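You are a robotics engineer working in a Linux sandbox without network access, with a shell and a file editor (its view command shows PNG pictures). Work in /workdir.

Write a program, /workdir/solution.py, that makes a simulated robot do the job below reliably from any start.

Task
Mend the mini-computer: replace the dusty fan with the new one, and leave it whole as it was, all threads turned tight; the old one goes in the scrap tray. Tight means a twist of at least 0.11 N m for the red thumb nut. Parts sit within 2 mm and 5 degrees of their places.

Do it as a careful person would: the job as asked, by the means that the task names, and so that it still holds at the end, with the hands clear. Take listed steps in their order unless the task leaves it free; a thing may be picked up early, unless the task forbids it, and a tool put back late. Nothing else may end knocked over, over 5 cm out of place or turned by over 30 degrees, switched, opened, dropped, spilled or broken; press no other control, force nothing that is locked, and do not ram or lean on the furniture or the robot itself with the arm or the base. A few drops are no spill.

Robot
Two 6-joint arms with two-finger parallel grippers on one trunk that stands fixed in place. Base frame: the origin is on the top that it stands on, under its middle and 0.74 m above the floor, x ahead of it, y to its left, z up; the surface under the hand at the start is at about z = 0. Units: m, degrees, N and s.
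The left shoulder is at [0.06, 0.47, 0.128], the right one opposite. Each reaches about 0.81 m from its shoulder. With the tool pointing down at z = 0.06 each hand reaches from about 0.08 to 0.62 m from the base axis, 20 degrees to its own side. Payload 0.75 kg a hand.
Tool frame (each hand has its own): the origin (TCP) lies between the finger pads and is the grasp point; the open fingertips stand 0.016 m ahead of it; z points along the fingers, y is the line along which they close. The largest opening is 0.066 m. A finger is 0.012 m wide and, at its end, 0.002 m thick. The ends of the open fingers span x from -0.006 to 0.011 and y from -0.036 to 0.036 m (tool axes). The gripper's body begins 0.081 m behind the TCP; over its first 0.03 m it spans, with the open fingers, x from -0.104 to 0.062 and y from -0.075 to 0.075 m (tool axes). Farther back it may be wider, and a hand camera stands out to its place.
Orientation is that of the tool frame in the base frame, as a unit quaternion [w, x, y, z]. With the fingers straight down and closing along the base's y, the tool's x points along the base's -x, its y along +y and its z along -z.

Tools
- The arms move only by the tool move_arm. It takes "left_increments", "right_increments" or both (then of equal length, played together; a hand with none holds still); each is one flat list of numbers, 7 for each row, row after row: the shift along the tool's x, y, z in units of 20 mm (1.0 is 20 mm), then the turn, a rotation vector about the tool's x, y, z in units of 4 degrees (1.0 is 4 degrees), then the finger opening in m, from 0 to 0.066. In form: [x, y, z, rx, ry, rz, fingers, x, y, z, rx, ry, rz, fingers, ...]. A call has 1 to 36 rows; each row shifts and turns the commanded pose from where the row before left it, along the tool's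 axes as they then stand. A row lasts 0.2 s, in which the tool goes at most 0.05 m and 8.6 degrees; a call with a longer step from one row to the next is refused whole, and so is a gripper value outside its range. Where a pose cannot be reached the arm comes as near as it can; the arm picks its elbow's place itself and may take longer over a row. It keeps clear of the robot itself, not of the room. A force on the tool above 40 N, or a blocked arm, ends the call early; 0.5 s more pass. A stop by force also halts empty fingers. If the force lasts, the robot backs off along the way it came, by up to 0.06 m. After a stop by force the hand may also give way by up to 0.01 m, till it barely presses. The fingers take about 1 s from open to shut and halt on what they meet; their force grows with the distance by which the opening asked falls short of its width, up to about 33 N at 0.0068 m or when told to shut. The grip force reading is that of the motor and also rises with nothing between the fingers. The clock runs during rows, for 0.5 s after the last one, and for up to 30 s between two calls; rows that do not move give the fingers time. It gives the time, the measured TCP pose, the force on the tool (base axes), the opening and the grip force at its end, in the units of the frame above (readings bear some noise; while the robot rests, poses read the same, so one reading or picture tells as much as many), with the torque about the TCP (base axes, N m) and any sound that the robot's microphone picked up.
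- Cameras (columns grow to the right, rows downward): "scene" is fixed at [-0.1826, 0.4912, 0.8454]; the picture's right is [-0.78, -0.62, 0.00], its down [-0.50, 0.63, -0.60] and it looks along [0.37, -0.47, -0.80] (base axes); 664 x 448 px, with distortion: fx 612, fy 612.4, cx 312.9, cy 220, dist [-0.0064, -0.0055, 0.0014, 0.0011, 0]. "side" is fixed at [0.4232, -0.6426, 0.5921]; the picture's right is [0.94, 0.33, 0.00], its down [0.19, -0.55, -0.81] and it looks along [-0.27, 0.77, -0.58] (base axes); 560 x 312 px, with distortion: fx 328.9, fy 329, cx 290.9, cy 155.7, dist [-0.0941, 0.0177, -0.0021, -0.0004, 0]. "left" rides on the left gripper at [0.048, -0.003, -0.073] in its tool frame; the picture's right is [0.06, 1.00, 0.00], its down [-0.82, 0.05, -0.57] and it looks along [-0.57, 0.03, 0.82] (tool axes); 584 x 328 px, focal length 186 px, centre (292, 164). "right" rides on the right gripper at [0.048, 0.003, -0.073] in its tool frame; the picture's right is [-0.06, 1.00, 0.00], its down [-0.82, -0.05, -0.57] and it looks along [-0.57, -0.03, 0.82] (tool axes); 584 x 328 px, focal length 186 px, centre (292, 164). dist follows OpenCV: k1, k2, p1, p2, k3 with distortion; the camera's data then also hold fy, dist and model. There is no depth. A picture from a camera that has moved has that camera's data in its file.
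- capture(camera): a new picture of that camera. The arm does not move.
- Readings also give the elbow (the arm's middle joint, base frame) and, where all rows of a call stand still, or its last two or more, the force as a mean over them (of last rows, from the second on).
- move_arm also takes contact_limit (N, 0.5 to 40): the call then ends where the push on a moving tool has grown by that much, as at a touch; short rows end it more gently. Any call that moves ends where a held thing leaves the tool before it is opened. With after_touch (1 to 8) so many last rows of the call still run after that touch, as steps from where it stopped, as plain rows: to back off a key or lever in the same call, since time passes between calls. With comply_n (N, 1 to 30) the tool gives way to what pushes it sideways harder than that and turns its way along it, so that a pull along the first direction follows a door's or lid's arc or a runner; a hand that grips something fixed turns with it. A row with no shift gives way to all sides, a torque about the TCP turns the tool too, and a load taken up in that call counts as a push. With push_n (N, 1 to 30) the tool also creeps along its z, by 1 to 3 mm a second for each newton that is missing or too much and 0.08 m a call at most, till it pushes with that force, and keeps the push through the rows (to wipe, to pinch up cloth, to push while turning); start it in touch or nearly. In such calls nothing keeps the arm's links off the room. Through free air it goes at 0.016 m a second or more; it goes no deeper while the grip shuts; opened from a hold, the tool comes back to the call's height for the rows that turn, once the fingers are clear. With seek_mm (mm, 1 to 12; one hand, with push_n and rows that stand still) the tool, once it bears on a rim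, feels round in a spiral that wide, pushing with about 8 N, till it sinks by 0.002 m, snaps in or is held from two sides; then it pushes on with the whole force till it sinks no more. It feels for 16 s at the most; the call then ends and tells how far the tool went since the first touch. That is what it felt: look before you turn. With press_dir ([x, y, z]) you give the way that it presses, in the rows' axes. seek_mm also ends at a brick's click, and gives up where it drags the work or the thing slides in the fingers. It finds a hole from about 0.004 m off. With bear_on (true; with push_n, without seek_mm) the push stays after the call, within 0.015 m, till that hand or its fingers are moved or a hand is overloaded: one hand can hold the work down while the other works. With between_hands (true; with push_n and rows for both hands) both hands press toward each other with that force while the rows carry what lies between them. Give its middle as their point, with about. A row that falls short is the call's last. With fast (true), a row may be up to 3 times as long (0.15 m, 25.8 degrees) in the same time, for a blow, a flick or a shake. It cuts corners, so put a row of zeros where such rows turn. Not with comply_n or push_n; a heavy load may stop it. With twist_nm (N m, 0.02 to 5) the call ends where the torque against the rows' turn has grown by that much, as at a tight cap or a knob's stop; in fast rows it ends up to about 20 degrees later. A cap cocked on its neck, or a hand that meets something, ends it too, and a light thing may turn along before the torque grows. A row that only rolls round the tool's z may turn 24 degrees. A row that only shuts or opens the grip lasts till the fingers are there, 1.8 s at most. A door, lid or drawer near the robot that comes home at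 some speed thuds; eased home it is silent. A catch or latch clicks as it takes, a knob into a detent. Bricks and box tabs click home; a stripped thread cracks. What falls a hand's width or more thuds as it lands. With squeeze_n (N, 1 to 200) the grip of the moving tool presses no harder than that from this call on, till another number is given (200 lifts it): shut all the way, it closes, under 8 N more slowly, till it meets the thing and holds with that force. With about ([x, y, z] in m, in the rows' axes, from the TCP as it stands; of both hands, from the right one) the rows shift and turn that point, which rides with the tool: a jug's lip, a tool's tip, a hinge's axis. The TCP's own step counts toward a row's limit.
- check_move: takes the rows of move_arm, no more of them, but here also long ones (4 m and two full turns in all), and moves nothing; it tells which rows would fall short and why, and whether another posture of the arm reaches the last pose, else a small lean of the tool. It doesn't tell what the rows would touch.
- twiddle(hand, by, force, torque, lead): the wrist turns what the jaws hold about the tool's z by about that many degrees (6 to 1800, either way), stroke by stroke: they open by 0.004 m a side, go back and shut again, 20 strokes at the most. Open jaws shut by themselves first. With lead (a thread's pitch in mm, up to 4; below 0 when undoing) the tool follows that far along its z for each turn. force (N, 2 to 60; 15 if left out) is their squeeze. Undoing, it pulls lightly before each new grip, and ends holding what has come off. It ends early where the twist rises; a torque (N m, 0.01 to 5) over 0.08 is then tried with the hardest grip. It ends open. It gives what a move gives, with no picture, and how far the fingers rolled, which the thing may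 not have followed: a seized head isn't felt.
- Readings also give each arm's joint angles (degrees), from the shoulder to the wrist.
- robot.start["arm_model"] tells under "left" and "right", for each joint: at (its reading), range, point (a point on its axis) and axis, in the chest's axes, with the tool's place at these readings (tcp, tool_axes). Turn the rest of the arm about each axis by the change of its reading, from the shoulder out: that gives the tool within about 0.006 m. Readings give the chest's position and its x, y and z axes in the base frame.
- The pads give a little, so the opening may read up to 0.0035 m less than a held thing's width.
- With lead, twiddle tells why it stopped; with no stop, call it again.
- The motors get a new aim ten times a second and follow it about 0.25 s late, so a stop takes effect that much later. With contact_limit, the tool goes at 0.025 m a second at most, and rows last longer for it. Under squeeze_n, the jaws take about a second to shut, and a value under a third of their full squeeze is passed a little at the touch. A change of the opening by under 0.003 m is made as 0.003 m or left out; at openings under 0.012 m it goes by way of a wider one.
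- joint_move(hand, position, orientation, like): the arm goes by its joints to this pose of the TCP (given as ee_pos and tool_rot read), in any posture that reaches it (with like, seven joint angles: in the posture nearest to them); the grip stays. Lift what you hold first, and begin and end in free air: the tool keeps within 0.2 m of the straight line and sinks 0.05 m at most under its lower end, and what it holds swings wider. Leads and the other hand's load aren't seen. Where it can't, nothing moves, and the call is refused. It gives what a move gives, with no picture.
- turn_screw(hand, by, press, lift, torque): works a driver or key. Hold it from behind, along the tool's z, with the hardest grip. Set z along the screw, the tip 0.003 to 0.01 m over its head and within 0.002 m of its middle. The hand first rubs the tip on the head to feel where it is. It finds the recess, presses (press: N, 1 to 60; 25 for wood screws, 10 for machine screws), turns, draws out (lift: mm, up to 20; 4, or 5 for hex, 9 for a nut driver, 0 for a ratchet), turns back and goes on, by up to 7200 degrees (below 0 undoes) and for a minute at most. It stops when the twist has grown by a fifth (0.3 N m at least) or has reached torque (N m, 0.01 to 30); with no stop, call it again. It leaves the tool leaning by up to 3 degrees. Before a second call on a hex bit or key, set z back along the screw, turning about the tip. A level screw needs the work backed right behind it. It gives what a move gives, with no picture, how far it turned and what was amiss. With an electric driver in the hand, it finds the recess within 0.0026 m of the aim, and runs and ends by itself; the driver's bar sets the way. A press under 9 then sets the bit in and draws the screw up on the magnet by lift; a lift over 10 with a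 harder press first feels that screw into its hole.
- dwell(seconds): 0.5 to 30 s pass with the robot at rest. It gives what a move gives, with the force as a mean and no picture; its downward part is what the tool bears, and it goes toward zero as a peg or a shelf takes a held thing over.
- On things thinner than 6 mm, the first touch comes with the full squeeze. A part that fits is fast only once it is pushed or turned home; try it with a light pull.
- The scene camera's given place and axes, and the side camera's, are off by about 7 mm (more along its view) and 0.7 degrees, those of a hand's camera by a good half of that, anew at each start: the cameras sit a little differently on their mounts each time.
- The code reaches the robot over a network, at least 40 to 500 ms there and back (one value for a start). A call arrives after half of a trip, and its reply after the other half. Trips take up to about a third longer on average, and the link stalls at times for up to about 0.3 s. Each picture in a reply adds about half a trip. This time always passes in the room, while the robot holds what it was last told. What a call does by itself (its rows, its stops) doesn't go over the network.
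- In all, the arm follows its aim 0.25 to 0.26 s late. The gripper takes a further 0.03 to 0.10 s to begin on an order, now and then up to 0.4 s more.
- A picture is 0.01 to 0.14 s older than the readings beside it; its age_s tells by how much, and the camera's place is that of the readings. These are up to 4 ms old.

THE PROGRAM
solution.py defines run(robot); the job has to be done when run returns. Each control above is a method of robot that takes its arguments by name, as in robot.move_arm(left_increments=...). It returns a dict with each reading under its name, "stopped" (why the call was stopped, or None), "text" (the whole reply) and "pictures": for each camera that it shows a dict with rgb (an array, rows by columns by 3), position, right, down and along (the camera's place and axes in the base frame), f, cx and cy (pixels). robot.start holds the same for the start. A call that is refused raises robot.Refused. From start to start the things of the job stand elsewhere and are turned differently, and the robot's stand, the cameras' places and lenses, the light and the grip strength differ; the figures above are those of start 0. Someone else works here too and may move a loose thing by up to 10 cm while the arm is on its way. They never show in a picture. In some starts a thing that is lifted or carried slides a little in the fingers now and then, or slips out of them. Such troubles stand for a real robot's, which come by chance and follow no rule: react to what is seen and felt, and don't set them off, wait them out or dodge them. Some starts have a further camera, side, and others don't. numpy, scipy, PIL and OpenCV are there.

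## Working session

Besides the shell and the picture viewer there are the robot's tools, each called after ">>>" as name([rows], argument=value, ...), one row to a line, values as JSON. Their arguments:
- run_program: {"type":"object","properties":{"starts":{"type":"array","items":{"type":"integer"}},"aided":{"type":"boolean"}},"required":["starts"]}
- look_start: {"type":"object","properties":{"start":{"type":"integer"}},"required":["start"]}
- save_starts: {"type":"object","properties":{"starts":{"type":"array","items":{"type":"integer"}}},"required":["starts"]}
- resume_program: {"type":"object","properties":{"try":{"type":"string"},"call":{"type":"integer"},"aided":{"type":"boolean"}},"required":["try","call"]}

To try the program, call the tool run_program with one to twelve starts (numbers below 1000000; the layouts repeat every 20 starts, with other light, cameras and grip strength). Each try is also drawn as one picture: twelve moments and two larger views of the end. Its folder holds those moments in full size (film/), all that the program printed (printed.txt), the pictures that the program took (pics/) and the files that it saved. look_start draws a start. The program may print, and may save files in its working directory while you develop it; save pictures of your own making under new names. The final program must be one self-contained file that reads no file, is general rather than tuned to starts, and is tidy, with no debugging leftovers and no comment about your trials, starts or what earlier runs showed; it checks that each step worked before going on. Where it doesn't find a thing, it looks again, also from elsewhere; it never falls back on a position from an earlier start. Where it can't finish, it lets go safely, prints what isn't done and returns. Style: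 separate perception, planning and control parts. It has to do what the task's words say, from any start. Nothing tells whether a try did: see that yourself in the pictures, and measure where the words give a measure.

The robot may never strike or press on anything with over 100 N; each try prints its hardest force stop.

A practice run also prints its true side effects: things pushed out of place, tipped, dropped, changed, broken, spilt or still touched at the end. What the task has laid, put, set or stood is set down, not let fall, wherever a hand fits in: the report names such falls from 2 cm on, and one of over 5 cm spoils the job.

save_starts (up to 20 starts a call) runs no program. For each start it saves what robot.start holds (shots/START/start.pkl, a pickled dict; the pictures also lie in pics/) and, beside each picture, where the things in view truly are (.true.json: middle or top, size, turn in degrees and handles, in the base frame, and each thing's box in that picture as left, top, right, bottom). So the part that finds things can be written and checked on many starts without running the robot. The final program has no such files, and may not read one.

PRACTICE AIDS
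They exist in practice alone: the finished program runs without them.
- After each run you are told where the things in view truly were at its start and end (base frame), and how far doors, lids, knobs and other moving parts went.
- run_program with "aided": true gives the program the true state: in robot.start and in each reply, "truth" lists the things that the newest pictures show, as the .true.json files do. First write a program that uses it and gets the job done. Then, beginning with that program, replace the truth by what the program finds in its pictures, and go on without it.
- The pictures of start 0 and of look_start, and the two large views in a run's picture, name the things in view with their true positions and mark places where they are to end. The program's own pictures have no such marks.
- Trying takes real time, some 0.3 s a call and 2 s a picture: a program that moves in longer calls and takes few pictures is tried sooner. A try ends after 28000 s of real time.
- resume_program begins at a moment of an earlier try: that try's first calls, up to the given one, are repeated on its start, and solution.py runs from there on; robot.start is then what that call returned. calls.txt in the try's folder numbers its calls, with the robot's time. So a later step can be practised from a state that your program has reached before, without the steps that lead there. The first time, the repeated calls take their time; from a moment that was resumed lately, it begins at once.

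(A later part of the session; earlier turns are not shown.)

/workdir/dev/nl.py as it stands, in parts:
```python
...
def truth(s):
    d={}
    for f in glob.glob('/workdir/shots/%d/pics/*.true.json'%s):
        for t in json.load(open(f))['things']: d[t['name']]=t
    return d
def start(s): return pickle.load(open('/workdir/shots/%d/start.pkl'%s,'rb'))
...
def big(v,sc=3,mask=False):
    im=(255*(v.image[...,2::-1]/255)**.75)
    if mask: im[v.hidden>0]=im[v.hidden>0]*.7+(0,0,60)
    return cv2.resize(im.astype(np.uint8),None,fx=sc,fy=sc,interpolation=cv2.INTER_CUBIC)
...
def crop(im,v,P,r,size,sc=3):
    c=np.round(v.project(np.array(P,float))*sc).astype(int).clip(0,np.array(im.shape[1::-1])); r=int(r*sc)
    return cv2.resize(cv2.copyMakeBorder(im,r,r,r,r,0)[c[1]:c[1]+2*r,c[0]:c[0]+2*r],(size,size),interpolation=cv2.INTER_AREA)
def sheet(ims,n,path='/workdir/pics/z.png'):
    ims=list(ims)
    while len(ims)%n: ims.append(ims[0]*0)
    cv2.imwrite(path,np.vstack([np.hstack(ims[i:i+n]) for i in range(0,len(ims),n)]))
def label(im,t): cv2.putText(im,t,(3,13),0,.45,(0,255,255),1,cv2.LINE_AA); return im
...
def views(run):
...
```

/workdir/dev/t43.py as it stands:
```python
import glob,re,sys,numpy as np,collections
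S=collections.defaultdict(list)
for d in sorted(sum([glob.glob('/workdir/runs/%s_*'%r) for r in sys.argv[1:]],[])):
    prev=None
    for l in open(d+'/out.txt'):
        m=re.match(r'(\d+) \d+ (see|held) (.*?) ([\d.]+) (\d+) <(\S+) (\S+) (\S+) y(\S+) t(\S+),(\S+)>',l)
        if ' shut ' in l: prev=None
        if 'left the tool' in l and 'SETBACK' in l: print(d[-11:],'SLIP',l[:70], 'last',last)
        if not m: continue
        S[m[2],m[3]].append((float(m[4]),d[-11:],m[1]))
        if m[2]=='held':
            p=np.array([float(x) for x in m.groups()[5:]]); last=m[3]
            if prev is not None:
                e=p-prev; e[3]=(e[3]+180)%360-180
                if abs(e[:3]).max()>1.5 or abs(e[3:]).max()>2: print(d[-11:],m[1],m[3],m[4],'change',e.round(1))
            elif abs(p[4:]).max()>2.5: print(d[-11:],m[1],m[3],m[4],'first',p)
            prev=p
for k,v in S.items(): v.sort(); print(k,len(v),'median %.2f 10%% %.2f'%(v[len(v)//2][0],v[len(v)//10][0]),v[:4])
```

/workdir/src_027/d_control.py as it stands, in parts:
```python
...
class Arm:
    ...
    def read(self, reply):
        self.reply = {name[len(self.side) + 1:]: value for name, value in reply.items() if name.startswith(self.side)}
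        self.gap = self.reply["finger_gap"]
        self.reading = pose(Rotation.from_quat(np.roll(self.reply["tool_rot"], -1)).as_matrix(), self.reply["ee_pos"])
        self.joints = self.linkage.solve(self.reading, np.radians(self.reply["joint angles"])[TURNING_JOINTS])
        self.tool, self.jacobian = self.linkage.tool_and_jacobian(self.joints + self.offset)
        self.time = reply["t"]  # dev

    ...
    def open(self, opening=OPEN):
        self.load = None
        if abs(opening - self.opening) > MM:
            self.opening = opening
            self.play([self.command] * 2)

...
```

>>> run_program(starts=[47,48,56,41,42,43,45,46,49,51,53,57], aided=true)

```text
start 47: the program ran to its end; ended at 154 s after 87 calls; force stops 0; side effects: none; picture: runs/028_start47/film.png
truly, at the start (base frame, m): mini-computer middle [0.203, 0.014, 0.029], turned 61.0 degrees; new fan middle [0.093, 0.287, 0.013], turned 104.0 degrees; finned lid middle [0.203, 0.014, 0.046], turned 61.0 degrees; red thumb nut middle [0.223, 0.049, 0.058], turned 61.0 degrees; scrap top [0.04, -0.24, 0.004], turned 116.0 degrees; scrap tray middle [0.04, -0.24, 0.014], turned 116.0 degrees; new parts tray middle [0.017, 0.291, 0.008], turned 78.0 degrees
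truly, at the end (base frame, m): mini-computer middle [0.203, 0.014, 0.029], turned 62.0 degrees; new fan middle [0.093, 0.287, 0.013], turned 104.0 degrees; finned lid middle [0.203, 0.014, 0.046], turned 62.0 degrees; red thumb nut middle [0.23, 0.133, 0.008], turned -91.0 degrees; scrap top [0.04, -0.24, 0.004], turned 116.0 degrees; scrap tray middle [0.04, -0.24, 0.014], turned 116.0 degrees; new parts tray middle [0.017, 0.291, 0.008], turned 78.0 degrees; travel adaptor middle [0.282, 0.8, 0.011], turned 82.0 degrees
injected drop thumb nut [190.  76. 106.]
injected drop
{'name': 'red thumb nut', 'centre': [0.23, 0.133, 0.008], 'size': [0.02, 0.02, 0.016], 'yaw': -91.0, 'tilt': 180, 'foot_top_z': [0.0, 0.016]}
{'name': 'red thumb nut', 'centre': [0.23, 0.133, 0.008], 'size': [0.02, 0.02, 0.016], 'yaw': -91.0, 'tilt': 180, 'foot_top_z': [0.0, 0.016]}

start 48: the program ran to its end; ended at 141 s after 79 calls; force stops 0; side effects: none; picture: runs/028_start48/film.png
truly, at the start (base frame, m): mini-computer middle [0.338, -0.018, 0.029], turned -98.0 degrees; new fan middle [0.37, -0.308, 0.019], turned 130.0 degrees; finned lid middle [0.338, -0.018, 0.046], turned -98.0 degrees; red thumb nut middle [0.332, -0.058, 0.058], turned -98.0 degrees; scrap top [0.337, 0.298, 0.004], turned -96.0 degrees; new parts tray middle [0.339, -0.27, 0.008], turned -102.0 degrees; mini-computer leaflet middle [0.559, -0.021, 0.133], turned -89.0 degrees; scrap tray middle [0.337, 0.298, 0.014], turned -96.0 degrees
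truly, at the end (base frame, m): mini-computer middle [0.338, -0.018, 0.029], turned -98.0 degrees; new fan middle [0.37, -0.308, 0.019], turned 130.0 degrees; finned lid middle [0.338, -0.018, 0.046], turned -98.0 degrees; red thumb nut middle [0.117, 0.028, 0.008], turned 118.0 degrees; scrap top [0.337, 0.298, 0.004], turned -96.0 degrees; scrap tray middle [0.337, 0.298, 0.014], turned -96.0 degrees; new parts tray middle [0.339, -0.27, 0.008], turned -102.0 degrees
injected drop thumb nut [205.  51. 103.]
injected drop
{'name': 'red thumb nut', 'centre': [0.117, 0.028, 0.008], 'size': [0.02, 0.02, 0.016], 'yaw': 118.0, 'tilt': 180, 'foot_top_z': [0.0, 0.016]}
{'name': 'red thumb nut', 'centre': [0.117, 0.028, 0.008], 'size': [0.02, 0.02, 0.016], 'yaw': 118.0, 'tilt': 180, 'foot_top_z': [0.0, 0.016]}

start 56: the program ran to its end; ended at 162 s after 93 calls; force stops 0; side effects: none; picture: runs/028_start56/film.png
truly, at the start (base frame, m): mini-computer middle [0.176, 0.037, 0.029], turned -163.0 degrees; new fan middle [0.267, -0.252, 0.014], turned 10.0 degrees; finned lid middle [0.176, 0.037, 0.046], turned -163.0 degrees; red thumb nut middle [0.138, 0.025, 0.058], turned -163.0 degrees; scrap top [0.295, 0.319, 0.004], turned -95.0 degrees; scrap tray middle [0.295, 0.319, 0.014], turned -95.0 degrees; mini-computer leaflet middle [0.512, 0.014, 0.133], turned -89.0 degrees; new parts tray middle [0.33, -0.181, 0.008], turned -87.0 degrees
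truly, at the end (base frame, m): mini-computer middle [0.176, 0.036, 0.029], turned -162.0 degrees; new fan middle [0.267, -0.252, 0.014], turned 10.0 degrees; finned lid middle [0.176, 0.036, 0.046], turned -162.0 degrees; red thumb nut middle [0.138, 0.024, 0.062], turned -91.0 degrees; scrap top [0.295, 0.319, 0.004], turned -95.0 degrees; scrap tray middle [0.295, 0.319, 0.014], turned -95.0 degrees; new parts tray middle [0.33, -0.181, 0.008], turned -87.0 degrees; mended phone middle [0.218, -0.75, 0.008], turned -84.0 degrees
injected drop thumb nut [150.  14. 106.]
injected drop
{'name': 'red thumb nut', 'centre': [0.138, 0.024, 0.062], 'size': [0.02, 0.02, 0.016], 'yaw': -91.0, 'tilt': 0, 'foot_top_z': [0.054, 0.07]}
{'name': 'red thumb nut', 'centre': [0.138, 0.024, 0.062], 'size': [0.02, 0.02, 0.016], 'yaw': -91.0, 'tilt': 0, 'foot_top_z': [0.054, 0.07]}

start 41: the program ran to its end; ended at 153 s after 80 calls; force stops 0; side effects: none; picture: runs/028_start41/film.png
truly, at the start (base frame, m): mini-computer middle [0.196, -0.032, 0.029], turned -100.0 degrees; new fan middle [0.25, -0.27, 0.012], turned 97.0 degrees; finned lid middle [0.196, -0.032, 0.046], turned -100.0 degrees; red thumb nut middle [0.189, -0.072, 0.058], turned -100.0 degrees; scrap top [0.32, 0.33, 0.004], turned -77.0 degrees; new parts tray middle [0.255, -0.195, 0.008], turned -90.0 degrees; mini-computer leaflet middle [0.511, 0.006, 0.133], turned -91.0 degrees; scrap tray middle [0.32, 0.33, 0.014], turned -77.0 degrees
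truly, at the end (base frame, m): mini-computer middle [0.196, -0.033, 0.029], turned -100.0 degrees; new fan middle [0.25, -0.27, 0.012], turned 97.0 degrees; finned lid middle [0.196, -0.032, 0.046], turned -100.0 degrees; red thumb nut middle [0.196, -0.084, 0.058], turned -25.0 degrees; scrap top [0.32, 0.33, 0.004], turned -77.0 degrees; scrap tray middle [0.32, 0.33, 0.014], turned -77.0 degrees; new parts tray middle [0.255, -0.195, 0.008], turned -90.0 degrees; mended phone middle [0.218, -0.75, 0.008], turned -84.0 degrees
injected drop thumb nut [ 245. -153.  111.]
injected drop
{'name': 'red thumb nut', 'centre': [0.196, -0.084, 0.058], 'size': [0.02, 0.02, 0.016], 'yaw': -25.0, 'tilt': 0, 'foot_top_z': [0.05, 0.066]}
{'name': 'red thumb nut', 'centre': [0.196, -0.084, 0.058], 'size': [0.02, 0.02, 0.016], 'yaw': -25.0, 'tilt': 0, 'foot_top_z': [0.05, 0.066]}

start 42: the program ran to its end; ended at 189 s after 106 calls; force stops 0; side effects: none; picture: runs/028_start42/film.png
truly, at the start (base frame, m): mini-computer middle [0.171, 0.123, 0.029], turned -15.0 degrees; new fan middle [0.285, -0.268, 0.013], turned -44.0 degrees; finned lid middle [0.171, 0.123, 0.046], turned -15.0 degrees; red thumb nut middle [0.209, 0.113, 0.058], turned -15.0 degrees; scrap top [0.251, 0.344, 0.004], turned -116.0 degrees; scrap tray middle [0.251, 0.344, 0.014], turned -116.0 degrees; new parts tray middle [0.36, -0.211, 0.008], turned -97.0 degrees; mini-computer leaflet middle [0.514, 0.124, 0.133], turned -93.0 degrees; mended phone middle [0.218, -0.75, 0.008], turned -84.0 degrees
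truly, at the end (base frame, m): mini-computer middle [0.171, 0.123, 0.029], turned -15.0 degrees; new fan middle [0.285, -0.268, 0.013], turned -44.0 degrees; finned lid middle [0.171, 0.123, 0.046], turned -15.0 degrees; red thumb nut middle [0.204, -0.006, 0.008], turned -13.0 degrees; scrap top [0.251, 0.344, 0.004], turned -116.0 degrees; scrap tray middle [0.251, 0.344, 0.014], turned -116.0 degrees; new parts tray middle [0.36, -0.211, 0.008], turned -97.0 degrees; mini-computer leaflet middle [0.514, 0.124, 0.133], turned -93.0 degrees; mended phone middle [0.218, -0.75, 0.008], turned -84.0 degrees
injected drop thumb nut [203. -53. 103.]
injected drop
{'name': 'red thumb nut', 'centre': [0.204, -0.006, 0.008], 'size': [0.02, 0.02, 0.016], 'yaw': -13.0, 'tilt': 0, 'foot_top_z': [0.0, 0.016]}
{'name': 'red thumb nut', 'centre': [0.204, -0.006, 0.008], 'size': [0.02, 0.02, 0.016], 'yaw': -13.0, 'tilt': 0, 'foot_top_z': [0.0, 0.016]}

start 43: the program ran to its end; ended at 149 s after 82 calls; force stops 0; side effects: none; picture: runs/028_start43/film.png
truly, at the start (base frame, m): mini-computer middle [0.133, 0.079, 0.029], turned -93.0 degrees; new fan middle [0.29, -0.259, 0.015], turned 89.0 degrees; finned lid middle [0.133, 0.079, 0.046], turned -93.0 degrees; red thumb nut middle [0.131, 0.039, 0.058], turned -93.0 degrees; scrap top [0.198, 0.283, 0.004], turned -90.0 degrees; mini-computer leaflet middle [0.425, 0.005, 0.133], turned -90.0 degrees; new parts tray middle [0.244, -0.23, 0.008], turned -96.0 degrees; scrap tray middle [0.198, 0.283, 0.014], turned -90.0 degrees
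truly, at the end (base frame, m): 
injected drop thumb nut [134.   2. 102.]
injected drop
None

start 45: the program ran to its end; ended at 158 s after 90 calls; force stops 0; side effects: none; picture: runs/028_start45/film.png
truly, at the start (base frame, m): mini-computer middle [0.19, -0.066, 0.029], turned -50.0 degrees; new fan middle [0.365, -0.25, 0.014], turned 122.0 degrees; finned lid middle [0.19, -0.066, 0.046], turned -50.0 degrees; red thumb nut middle [0.216, -0.096, 0.058], turned -50.0 degrees; scrap top [0.374, 0.223, 0.004], turned -96.0 degrees; mini-computer leaflet middle [0.563, 0.124, 0.133], turned -87.0 degrees; scrap tray middle [0.374, 0.223, 0.014], turned -96.0 degrees; new parts tray middle [0.399, -0.236, 0.008], turned -66.0 degrees
truly, at the end (base frame, m): mini-computer middle [0.19, -0.066, 0.029], turned -50.0 degrees; new fan middle [0.365, -0.25, 0.014], turned 122.0 degrees; finned lid middle [0.19, -0.066, 0.046], turned -50.0 degrees; red thumb nut middle [0.269, -0.113, 0.008], turned -34.0 degrees; scrap top [0.374, 0.223, 0.004], turned -96.0 degrees; new parts tray middle [0.399, -0.236, 0.008], turned -66.0 degrees; scrap tray middle [0.374, 0.223, 0.014], turned -96.0 degrees; mini-computer leaflet middle [0.563, 0.124, 0.133], turned -87.0 degrees; mended phone middle [0.268, -0.8, 0.008], turned -84.0 degrees
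injected drop thumb nut [ 317. -135.  102.]
injected drop
{'name': 'red thumb nut', 'centre': [0.269, -0.113, 0.008], 'size': [0.02, 0.02, 0.016], 'yaw': -34.0, 'tilt': 0, 'foot_top_z': [0.0, 0.016]}
{'name': 'red thumb nut', 'centre': [0.269, -0.113, 0.008], 'size': [0.02, 0.02, 0.016], 'yaw': -34.0, 'tilt': 0, 'foot_top_z': [0.0, 0.016]}

start 46: the program ran to its end; ended at 191 s after 92 calls; force stops 0; side effects: none; picture: runs/028_start46/film.png
truly, at the start (base frame, m): mini-computer middle [0.156, -0.037, 0.029], turned -55.0 degrees; new fan middle [0.305, -0.32, 0.016], turned 66.0 degrees; finned lid middle [0.156, -0.037, 0.046], turned -55.0 degrees; red thumb nut middle [0.178, -0.07, 0.058], turned -55.0 degrees; scrap top [0.352, 0.31, 0.004], turned -96.0 degrees; new parts tray middle [0.354, -0.268, 0.008], turned -88.0 degrees; mini-computer leaflet middle [0.544, -0.036, 0.133], turned -89.0 degrees; scrap tray middle [0.352, 0.31, 0.014], turned -96.0 degrees
truly, at the end (base frame, m): mini-computer middle [0.156, -0.037, 0.029], turned -56.0 degrees; new fan middle [0.305, -0.32, 0.016], turned 66.0 degrees; finned lid middle [0.156, -0.037, 0.046], turned -56.0 degrees; red thumb nut middle [0.189, -0.088, 0.058], turned -33.0 degrees; scrap top [0.352, 0.31, 0.004], turned -96.0 degrees; scrap tray middle [0.352, 0.31, 0.014], turned -96.0 degrees; new parts tray middle [0.354, -0.268, 0.008], turned -88.0 degrees; mended phone middle [0.268, -0.8, 0.008], turned -84.0 degrees
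injected drop thumb nut [ 208. -108.  106.]
injected drop
{'name': 'red thumb nut', 'centre': [0.189, -0.088, 0.058], 'size': [0.02, 0.02, 0.016], 'yaw': -33.0, 'tilt': 0, 'foot_top_z': [0.05, 0.066]}
{'name': 'red thumb nut', 'centre': [0.189, -0.088, 0.058], 'size': [0.02, 0.02, 0.016], 'yaw': -33.0, 'tilt': 0, 'foot_top_z': [0.05, 0.066]}

start 49: the program ran to its end; ended at 180 s after 104 calls; force stops 0; side effects: none; picture: runs/028_start49/film.png
truly, at the start (base frame, m): mini-computer middle [0.366, 0.042, 0.029], turned -107.0 degrees; new fan middle [0.38, -0.293, 0.019], turned 75.0 degrees; finned lid middle [0.366, 0.042, 0.046], turned -107.0 degrees; red thumb nut middle [0.355, 0.004, 0.058], turned -107.0 degrees; scrap top [0.309, 0.262, 0.004], turned -88.0 degrees; new parts tray middle [0.335, -0.282, 0.008], turned -65.0 degrees; scrap tray middle [0.309, 0.262, 0.014], turned -88.0 degrees; mini-computer leaflet middle [0.558, -0.017, 0.133], turned -90.0 degrees
truly, at the end (base frame, m): mini-computer middle [0.366, 0.042, 0.029], turned -107.0 degrees; new fan middle [0.38, -0.293, 0.019], turned 75.0 degrees; finned lid middle [0.367, 0.042, 0.046], turned -107.0 degrees; red thumb nut middle [0.259, -0.158, 0.01], turned 177.0 degrees; scrap top [0.309, 0.262, 0.004], turned -88.0 degrees; new parts tray middle [0.335, -0.282, 0.008], turned -65.0 degrees; scrap tray middle [0.309, 0.262, 0.014], turned -88.0 degrees
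injected drop thumb nut [285. -73. 104.]
injected drop
{'name': 'red thumb nut', 'centre': [0.259, -0.158, 0.01], 'size': [0.02, 0.02, 0.016], 'yaw': 177.0, 'tilt': 90, 'foot_top_z': [-0.001, 0.021]}
{'name': 'red thumb nut', 'centre': [0.259, -0.158, 0.01], 'size': [0.02, 0.02, 0.016], 'yaw': 177.0, 'tilt': 90, 'foot_top_z': [-0.001, 0.021]}

start 51: the program ran to its end; ended at 205 s after 98 calls; force stops 0; side effects: none; picture: runs/028_start51/film.png
truly, at the start (base frame, m): mini-computer middle [0.341, 0.072, 0.029], turned -78.0 degrees; new fan middle [0.357, -0.305, 0.019], turned 80.0 degrees; finned lid middle [0.341, 0.072, 0.046], turned -78.0 degrees; red thumb nut middle [0.349, 0.033, 0.058], turned -78.0 degrees; scrap top [0.34, 0.277, 0.004], turned -85.0 degrees; scrap tray middle [0.34, 0.277, 0.014], turned -85.0 degrees; mini-computer leaflet middle [0.569, -0.016, 0.133], turned -93.0 degrees; new parts tray middle [0.373, -0.275, 0.008], turned -88.0 degrees
truly, at the end (base frame, m): mini-computer middle [0.34, 0.072, 0.029], turned -79.0 degrees; new fan middle [0.357, -0.305, 0.019], turned 80.0 degrees; finned lid middle [0.34, 0.072, 0.046], turned -79.0 degrees; red thumb nut middle [0.334, 0.042, 0.06], turned 54.0 degrees; scrap top [0.34, 0.277, 0.004], turned -85.0 degrees; scrap tray middle [0.34, 0.277, 0.014], turned -85.0 degrees; new parts tray middle [0.373, -0.275, 0.008], turned -88.0 degrees
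injected drop thumb nut [321.  24. 106.]
injected drop
{'name': 'red thumb nut', 'centre': [0.334, 0.042, 0.06], 'size': [0.02, 0.02, 0.016], 'yaw': 54.0, 'tilt': 90, 'foot_top_z': [0.046, 0.074]}
{'name': 'red thumb nut', 'centre': [0.334, 0.042, 0.06], 'size': [0.02, 0.02, 0.016], 'yaw': 54.0, 'tilt': 90, 'foot_top_z': [0.046, 0.074]}

start 53: the program ran to its end; ended at 176 s after 102 calls; force stops 0; side effects: none; picture: runs/028_start53/film.png
truly, at the start (base frame, m): mini-computer middle [0.226, 0.022, 0.029], turned -83.0 degrees; new fan middle [0.171, -0.312, 0.019], turned 128.0 degrees; finned lid middle [0.226, 0.022, 0.046], turned -83.0 degrees; red thumb nut middle [0.23, -0.018, 0.058], turned -83.0 degrees; scrap top [0.169, 0.227, 0.004], turned -107.0 degrees; mini-computer leaflet middle [0.422, 0.005, 0.133], turned -88.0 degrees; scrap tray middle [0.169, 0.227, 0.014], turned -107.0 degrees; new parts tray middle [0.203, -0.306, 0.008], turned -65.0 degrees
truly, at the end (base frame, m): mini-computer middle [0.224, 0.024, 0.029], turned -84.0 degrees; new fan middle [0.171, -0.312, 0.019], turned 128.0 degrees; finned lid middle [0.224, 0.024, 0.046], turned -84.0 degrees; red thumb nut middle [0.2, -0.002, 0.058], turned 143.0 degrees; scrap top [0.169, 0.227, 0.004], turned -107.0 degrees; new parts tray middle [0.203, -0.306, 0.008], turned -65.0 degrees; scrap tray middle [0.169, 0.227, 0.014], turned -107.0 degrees; mini-computer leaflet middle [0.422, 0.005, 0.133], turned -88.0 degrees
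injected drop thumb nut [249.  22.  98.]
injected drop
{'name': 'red thumb nut', 'centre': [0.2, -0.002, 0.058], 'size': [0.02, 0.02, 0.016], 'yaw': 143.0, 'tilt': 180, 'foot_top_z': [0.05, 0.066]}
{'name': 'red thumb nut', 'centre': [0.2, -0.002, 0.058], 'size': [0.02, 0.02, 0.016], 'yaw': 143.0, 'tilt': 180, 'foot_top_z': [0.05, 0.066]}

start 57: the program ran to its end; ended at 148 s after 83 calls; force stops 0; side effects: none; picture: runs/028_start57/film.png
truly, at the start (base frame, m): mini-computer middle [0.189, 0.041, 0.029], turned -143.0 degrees; new fan middle [0.356, -0.316, 0.016], turned -156.0 degrees; finned lid middle [0.189, 0.041, 0.046], turned -143.0 degrees; red thumb nut middle [0.157, 0.017, 0.058], turned -143.0 degrees; scrap top [0.341, 0.287, 0.004], turned -74.0 degrees; mini-computer leaflet middle [0.523, -0.074, 0.133], turned -92.0 degrees; new parts tray middle [0.305, -0.269, 0.008], turned -85.0 degrees; scrap tray middle [0.341, 0.287, 0.014], turned -74.0 degrees
truly, at the end (base frame, m): 
injected drop thumb nut [292. -36.  86.]
injected drop
None
```

```bash
cd /workdir && python3 dev/t43.py 023 024 025 | grep -v "^(" | cut -c1-150; ls runs | cut -c1-3 | sort | uniq -c | tail -12 | tr '\n' ' '
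```

```text
023_start11 166 lid 1.00 change [0.5 0.  3.6 0.1 0.1 0.8]
023_start11 193 dusty fan 0.85 change [ 0.3  0.   1.5  0.1 -0.3  2.1]
023_start11 299 lid 0.98 change [0.3 0.  2.3 0.  0.  0.5]
023_start11 SLIP 456 758 SETBACK the left arm stopped short: stopped in row 1 (left han last thumb nut
/023_start5 133 dusty fan 0.89 change [  0.    0.    0.  -89.8   0.4  -0.1]
/023_start5 168 new fan 0.84 change [  0.1   0.1  -0.2 -90.   -0.1   0. ]
/023_start5 258 thumb nut 0.83 change [-9.7 -0.5 14.3  0.   0.1  0.1]
/023_start7 173 dusty fan 0.85 change [ 0.6 -0.1  3.1  0.2  0.9  4.3]
/023_start8 SLIP 166 302 SETBACK the left arm stopped short: stopped in row 8 (left han last lid
/023_start8 234 new fan 0.79 change [ 0.5 -0.1  1.5  0.2  0.   3.4]
/023_start9 151 lid 0.45 first [   1.8   -5.6   30.8 -178.2    2.9   -3.3]
/023_start9 154 lid 0.98 change [ 6.1  5.7 10.  -1.9 -2.8  3. ]
/023_start9 228 new fan 0.44 change [ 0.3  0.2  1.1 -0.9  0.1  3.2]
/023_start9 232 new fan 0.61 change [-0.3 -0.3 -1.2  0.8 -0.6 -3.1]
024_start12 182 new fan 0.82 change [ 0.8 -0.1  2.5 -0.1  0.5  3.9]
024_start13 195 new fan 0.79 change [ -0.1   0.    0.1 -90.    0.2   0. ]
024_start13 202 new fan 0.42 change [ 0.8  0.6  0.3 -1.3 -1.6  2.8]
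024_start13 273 new fan 0.77 change [ 0.6  0.   2.8 -0.2  0.3  4.4]
024_start13 SLIP 330 598 SETBACK the left arm stopped short: stopped in row 8 (left han last lid
024_start14 319 thumb nut 0.75 change [-1.   0.   1.7  0.   0.1 -0.1]
024_start15 77 thumb nut 1.00 change [-0.3  0.1  1.6  0.   0.  -0.1]
024_start15 112 lid 1.00 change [ 0.9  0.1  6.6 -0.1 -0.2  1.7]
024_start15 141 dusty fan 0.88 change [ 0.3  0.1  2.2  0.  -0.3  2.4]
024_start16 308 thumb nut 0.89 change [-2.1 -0.1  2.9  0.   0.   0. ]
024_start17 302 new fan 0.89 change [  0.    0.   -0.1 -89.9   0.1   0.1]
024_start17 335 new fan 0.45 change [-0.5 -0.6  1.8  0.9  1.1  1.4]
024_start17 337 new fan 0.51 change [ 0.4  0.7 -1.8 -1.  -1.8 -1.4]
024_start17 339 new fan 0.49 change [ 0.9  0.5  0.3 -0.5 -3.5  2. ]
024_start19 184 new fan 0.81 change [ -0.1   0.    0.1 -89.9   0.1   0. ]
024_start19 190 new fan 0.56 change [ 1.2 -0.4  0.2 -0.4  2.9  3.3]
/024_start5 136 dusty fan 0.93 change [ 0.3  0.1  5.6 -0.2 -0.5  3.2]
/024_start5 SLIP 214 389 SETBACK the right arm stopped short: stopped in row 5 (right h last lid
/024_start5 SLIP 392 724 SETBACK the right arm stopped short: stopped in row 7 (right h last thumb nut
/024_start5 SLIP 418 759 SETBACK the right arm stopped short: stopped in row 6 (right h last thumb nut
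/024_start7 130 dusty fan 0.88 change [  0.   -0.1   0.1 -89.8   0.2   0. ]
/024_start8 114 lid 1.00 change [ 0.8  0.   4.5  0.  -0.1  1.3]
/024_start8 205 new fan 0.44 change [-0.4 -0.  -1.   0.   0.1 -2.6]
025_start21 129 dusty fan 0.85 change [ 0.6  0.2  1.9  0.5 -0.5  3.7]
025_start21 177 new fan 0.77 change [ 0.3  0.   1.7  0.  -0.4  2.6]
025_start22 SLIP 93 153 SETBACK the left arm stopped short: stopped in row 4 (left hand last thumb nut
025_start23 124 dusty fan 0.88 change [ 0.4  0.   1.4 -0.3 -0.1  2.9]
025_start23 311 lid 0.96 first [-20.2   0.1  44.1  -0.1  -0.2   3.6]
025_start24 136 dusty fan 0.86 change [ 0.5  0.   2.7  0.  -0.1  3.9]
025_start25 102 lid 0.31 change [-13.8  -8.2  16.   -0.9  -1.3  -0.2]
025_start27 117 lid 1.00 change [1.4 0.  7.1 0.1 0.1 2.3]
025_start27 194 new fan 0.83 change [0.3 0.  1.4 0.1 0.1 2.2]
025_start35 177 new fan 0.77 change [0.3 0.  1.  0.  0.  2.3]
025_start35 223 lid 0.36 change [-6.8  4.4 13.3  0.1  0.   1.2]
025_start35 225 lid 0.40 change [  6.2  -4.9 -13.5   2.1  -2.1  -2.3]
025_start35 227 lid 1.00 change [ 1.4  0.6  6.  -2.2  2.   2.5]
025_start35 SLIP 230 412 SETBACK the right arm stopped short: stopped in row 6 (right h last lid
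      4 017       1 018       1 019       1 020       1 021       1 022       6 023      12 024      12 025       1 026      12 027      12 028 
```

```bash
cd /workdir && cat > dev/t48.py <<'EOF'
exec(open('/workdir/dev/nl.py').read())
ims=[]
for s in (47,48,53,49,51,41,42,56):
    V=views('028_start%d'%s)
    for v in V[-3:]:
        t=v.truth.get('red thumb nut')
        if t:
            P=np.array(t['centre']); d=np.linalg.norm(P-v.camera[:3,3])
            ims.append(label(crop(big(v,4),v,P,186*0.035/d,200,4),'%d tilt %d d%.0f'%(s,t['tilt'],d*1000)))
        else: ims.append(np.zeros((200,200,3),np.uint8))
sheet(ims,6)
EOF
python3 dev/t48.py; grep -E "spot|SETB|===" runs/028_start{47,48,56,43}/out.txt | cut -c1-140 | head -40
```

```text
runs/028_start47/out.txt:5 8 spot computer <195.3 20.2 39.2 y61.4 t0.0,0.5>
runs/028_start47/out.txt:5 8 spot scrap tray <34.4 -260.3 -11.4 y116.4 t-0.9,-0.4>
runs/028_start47/out.txt:5 8 spot new fan <85.5 289.8 13.6 y15.4 t2.4,12.2>
runs/028_start47/out.txt:72 127 spot for thumb nut <115.0 155.0 0.0 y0.0 t0.0,0.0>
runs/028_start48/out.txt:5 9 spot computer <343.9 3.0 39.4 y-98.4 t1.0,0.2>
runs/028_start48/out.txt:5 9 spot scrap tray <337.0 354.4 -10.7 y84.1 t0.7,-0.1>
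runs/028_start48/out.txt:5 9 spot new fan <375.3 -289.1 25.2 y40.2 t5.0,4.3>
runs/028_start48/out.txt:64 114 spot for thumb nut <185.0 70.0 0.0 y0.0 t0.0,0.0>
runs/028_start56/out.txt:5 8 spot computer <180.8 29.6 32.8 y-163.0 t-0.8,0.2>
runs/028_start56/out.txt:5 8 spot scrap tray <310.1 323.5 -11.8 y84.6 t-1.2,-0.3>
runs/028_start56/out.txt:5 8 spot new fan <268.5 -256.3 18.9 y9.9 t1.6,-14.3>
runs/028_start56/out.txt:76 135 spot for thumb nut <270.0 -60.0 0.0 y0.0 t0.0,0.0>
runs/028_start43/out.txt:5 9 spot computer <136.7 75.9 13.7 y-93.6 t-0.0,-0.5>
runs/028_start43/out.txt:5 9 spot scrap tray <203.8 278.3 -14.7 y89.8 t-0.0,1.2>
runs/028_start43/out.txt:5 9 spot new fan <285.6 -254.9 4.1 y88.9 t1.6,-4.0>
runs/028_start43/out.txt:75 138 spot for thumb nut <130.0 -80.0 0.0 y0.0 t0.0,0.0>
```

View /workdir/pics/z.png

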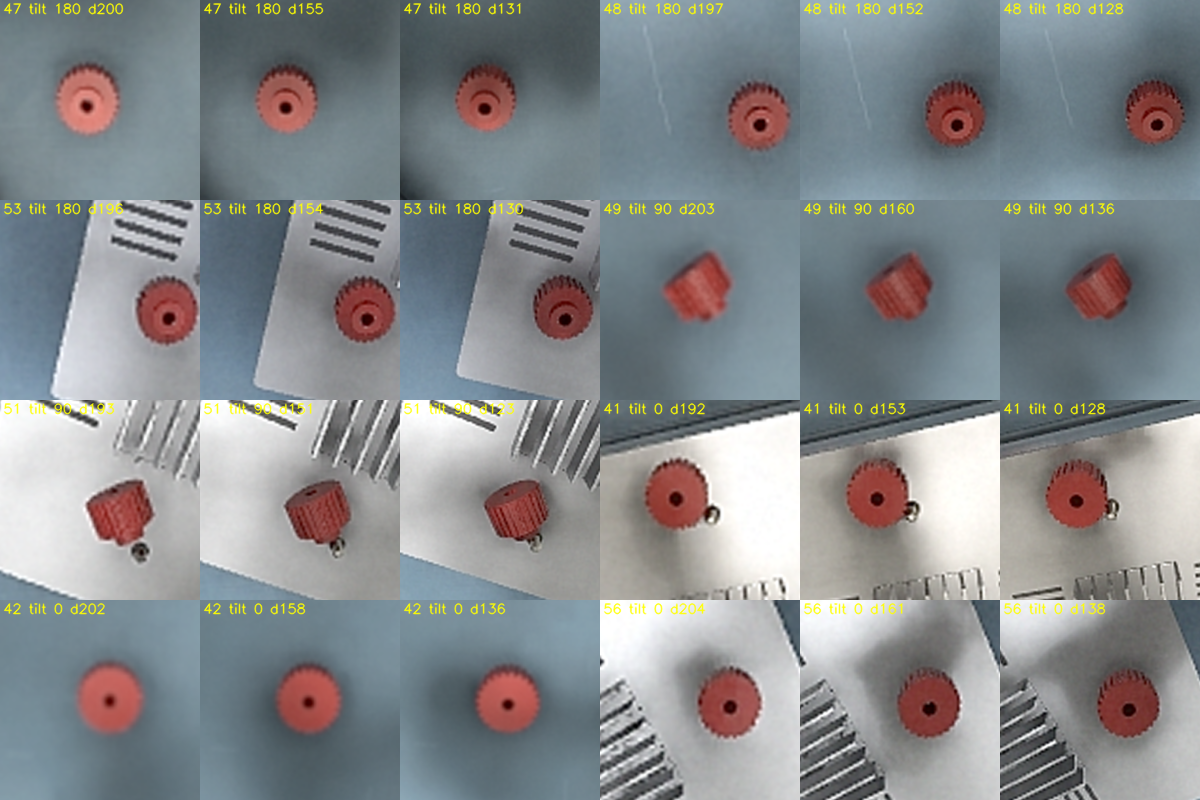

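```bash
cd /workdir && cat > dev/t49.py <<'EOF'
exec(open('/workdir/dev/nl.py').read())
for s in range(20):
    t=truth(s); st=start(s)
    f=lambda n:'%6.3f %6.3f %4d'%(*t[n]['centre'][:2],t[n]['yaw']) if n in t else ' '*18
    print('%2d'%s,'|',f('mini-computer'),'|',f('new fan'),t['new fan'].get('tilt') if 'new fan' in t else '','|',f('new parts tray'),'|',f('scrap tray'),'|',f('mini-computer leaflet'),'|',np.round(st['pictures']['scene']['position'],2),np.round(st['left_ee_pos'],2),np.round(st['right_ee_pos'],2))
ims=[cv2.resize(np.ascontiguousarray(start(s)['pictures']['scene']['rgb'][...,::-1]),(332,224)) for s in range(20)]
sheet([label(i,str(s)) for s,i in enumerate(ims)],5)
EOF
python3 dev/t49.py
```

```text
 0 |  0.189  0.007  -31 |  0.368 -0.213  -68 18 |  0.292 -0.180  -76 |  0.265  0.320 -103 |  0.520  0.062  -89 | [-0.18  0.49  0.85] [0.36 0.22 0.22] [ 0.28 -0.08  0.27]
 1 |  0.196 -0.032 -100 |  0.250 -0.270   97 14 |  0.255 -0.195  -90 |  0.320  0.330  -77 |  0.511  0.006  -91 | [-0.27 -0.5   0.64] [0.34 0.09 0.22] [ 0.32 -0.15  0.22]
 2 |  0.171  0.123  -15 |  0.285 -0.268  -44 18 |  0.360 -0.211  -97 |  0.251  0.344 -116 |  0.514  0.124  -93 | [-0.07 -0.12  1.1 ] [0.38 0.44 0.29] [ 0.4  -0.47  0.2 ]
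 3 |  0.133  0.079  -93 |  0.290 -0.259   89 7 |  0.244 -0.230  -96 |  0.197  0.283  -90 |  0.425  0.005  -90 | [-0.13  0.51  0.85] [0.3  0.3  0.32] [ 0.29 -0.01  0.22]
 4 |  0.157  0.041  -74 |  0.195 -0.263   38 19 |  0.244 -0.184  -77 |  0.268  0.290  -92 |  0.465  0.049  -86 | [-0.14  0.42  0.85] [0.37 0.2  0.22] [ 0.35 -0.06  0.22]
 5 |  0.190 -0.066  -50 |  0.365 -0.250  122 5 |  0.399 -0.236  -66 |  0.374  0.223  -96 |  0.563  0.124  -87 | [ 0.51 -0.94  0.83] [0.34 0.09 0.22] [ 0.29 -0.2   0.29]
 6 |  0.156 -0.037  -55 |  0.305 -0.320   66 0 |  0.354 -0.268  -88 |  0.352  0.310  -96 |  0.544 -0.036  -89 | [-0.26 -0.53  0.71] [0.33 0.12 0.22] [ 0.34 -0.24  0.22]
 7 |  0.203  0.014   62 |  0.093  0.287  104 12 |  0.017  0.291   78 |  0.040 -0.240  116 |                    | [0.38 0.63 0.67] [0.35 0.22 0.22] [ 0.27 -0.1   0.27]
 8 |  0.338 -0.018  -98 |  0.370 -0.308  130 7 |  0.339 -0.270 -102 |  0.337  0.298  -96 |  0.559 -0.021  -89 | [-0.38 -0.75  0.85] [0.32 0.15 0.22] [ 0.3  -0.18  0.27]
 9 |  0.366  0.042 -107 |  0.380 -0.293   75 8 |  0.335 -0.282  -65 |  0.309  0.262  -88 |  0.558 -0.016  -90 | [ 0.5  -0.68  0.61] [0.31 0.18 0.29] [ 0.33 -0.13  0.22]
10 |  0.197  0.087  -89 |  0.252 -0.200   79 14 |  0.266 -0.283 -101 |  0.236  0.279  -67 |  0.472 -0.025  -93 | [-0.3  -0.41  0.63] [0.33 0.34 0.24] [ 0.29 -0.    0.22]
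11 |  0.341  0.072  -78 |  0.357 -0.305   80 12 |  0.373 -0.275  -88 |  0.340  0.277  -85 |  0.569 -0.016  -93 | [ 0.25 -0.1   1.  ] [0.36 0.21 0.22] [ 0.34 -0.1   0.22]
12 |  0.212 -0.065 -115 |  0.312 -0.225 -108 8 |  0.329 -0.255  -64 |  0.330  0.245  -83 |  0.572 -0.064  -90 | [-0.3  -0.47  0.6 ] [0.35 0.07 0.22] [ 0.3  -0.19  0.26]
13 |  0.226  0.022  -83 |  0.171 -0.312  128 7 |  0.203 -0.306  -65 |  0.169  0.227 -107 |  0.422  0.005  -88 | [-0.21 -0.49  0.75] [0.33 0.13 0.27] [ 0.37 -0.19  0.22]
14 |  0.213  0.081 -150 |  0.371 -0.234  -69 13 |  0.311 -0.191 -112 |  0.304  0.326 -109 |  0.518  0.086  -93 | [-0.27 -0.44  0.74] [0.35 0.27 0.27] [ 0.35 -0.05  0.22]
15 |  0.250 -0.038  -87 |  0.217 -0.267 -103 5 |  0.258 -0.264  -82 |  0.252  0.310 -101 |  0.449  0.049  -90 | [-0.18 -0.45  0.75] [0.34 0.09 0.22] [ 0.36 -0.21  0.22]
16 |  0.176  0.037 -163 |  0.267 -0.252   10 19 |  0.330 -0.181  -87 |  0.295  0.319  -95 |  0.512  0.014  -89 | [-0.21  0.47  0.81] [0.28 0.22 0.31] [ 0.35 -0.06  0.22]
17 |  0.189  0.041 -143 |  0.356 -0.316 -156 0 |  0.305 -0.269  -85 |  0.341  0.287  -74 |  0.523 -0.074  -92 | [-0.35 -0.8   0.97] [0.36 0.21 0.22] [ 0.34 -0.1   0.22]
18 |  0.155  0.007  -80 |  0.263 -0.260  -42 0 |  0.304 -0.216  -95 |  0.287  0.295 -122 |  0.518 -0.036  -90 | [-0.35 -0.67  0.99] [0.38 0.18 0.22] [ 0.33 -0.13  0.25]
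19 |  0.241 -0.045  -71 |  0.368 -0.152 -158 13 |  0.321 -0.225  -89 |  0.258  0.323  -76 |  0.529 -0.003  -89 | [-0.01 -0.35  0.83] [0.27 0.1  0.28] [ 0.33 -0.13  0.26]
```

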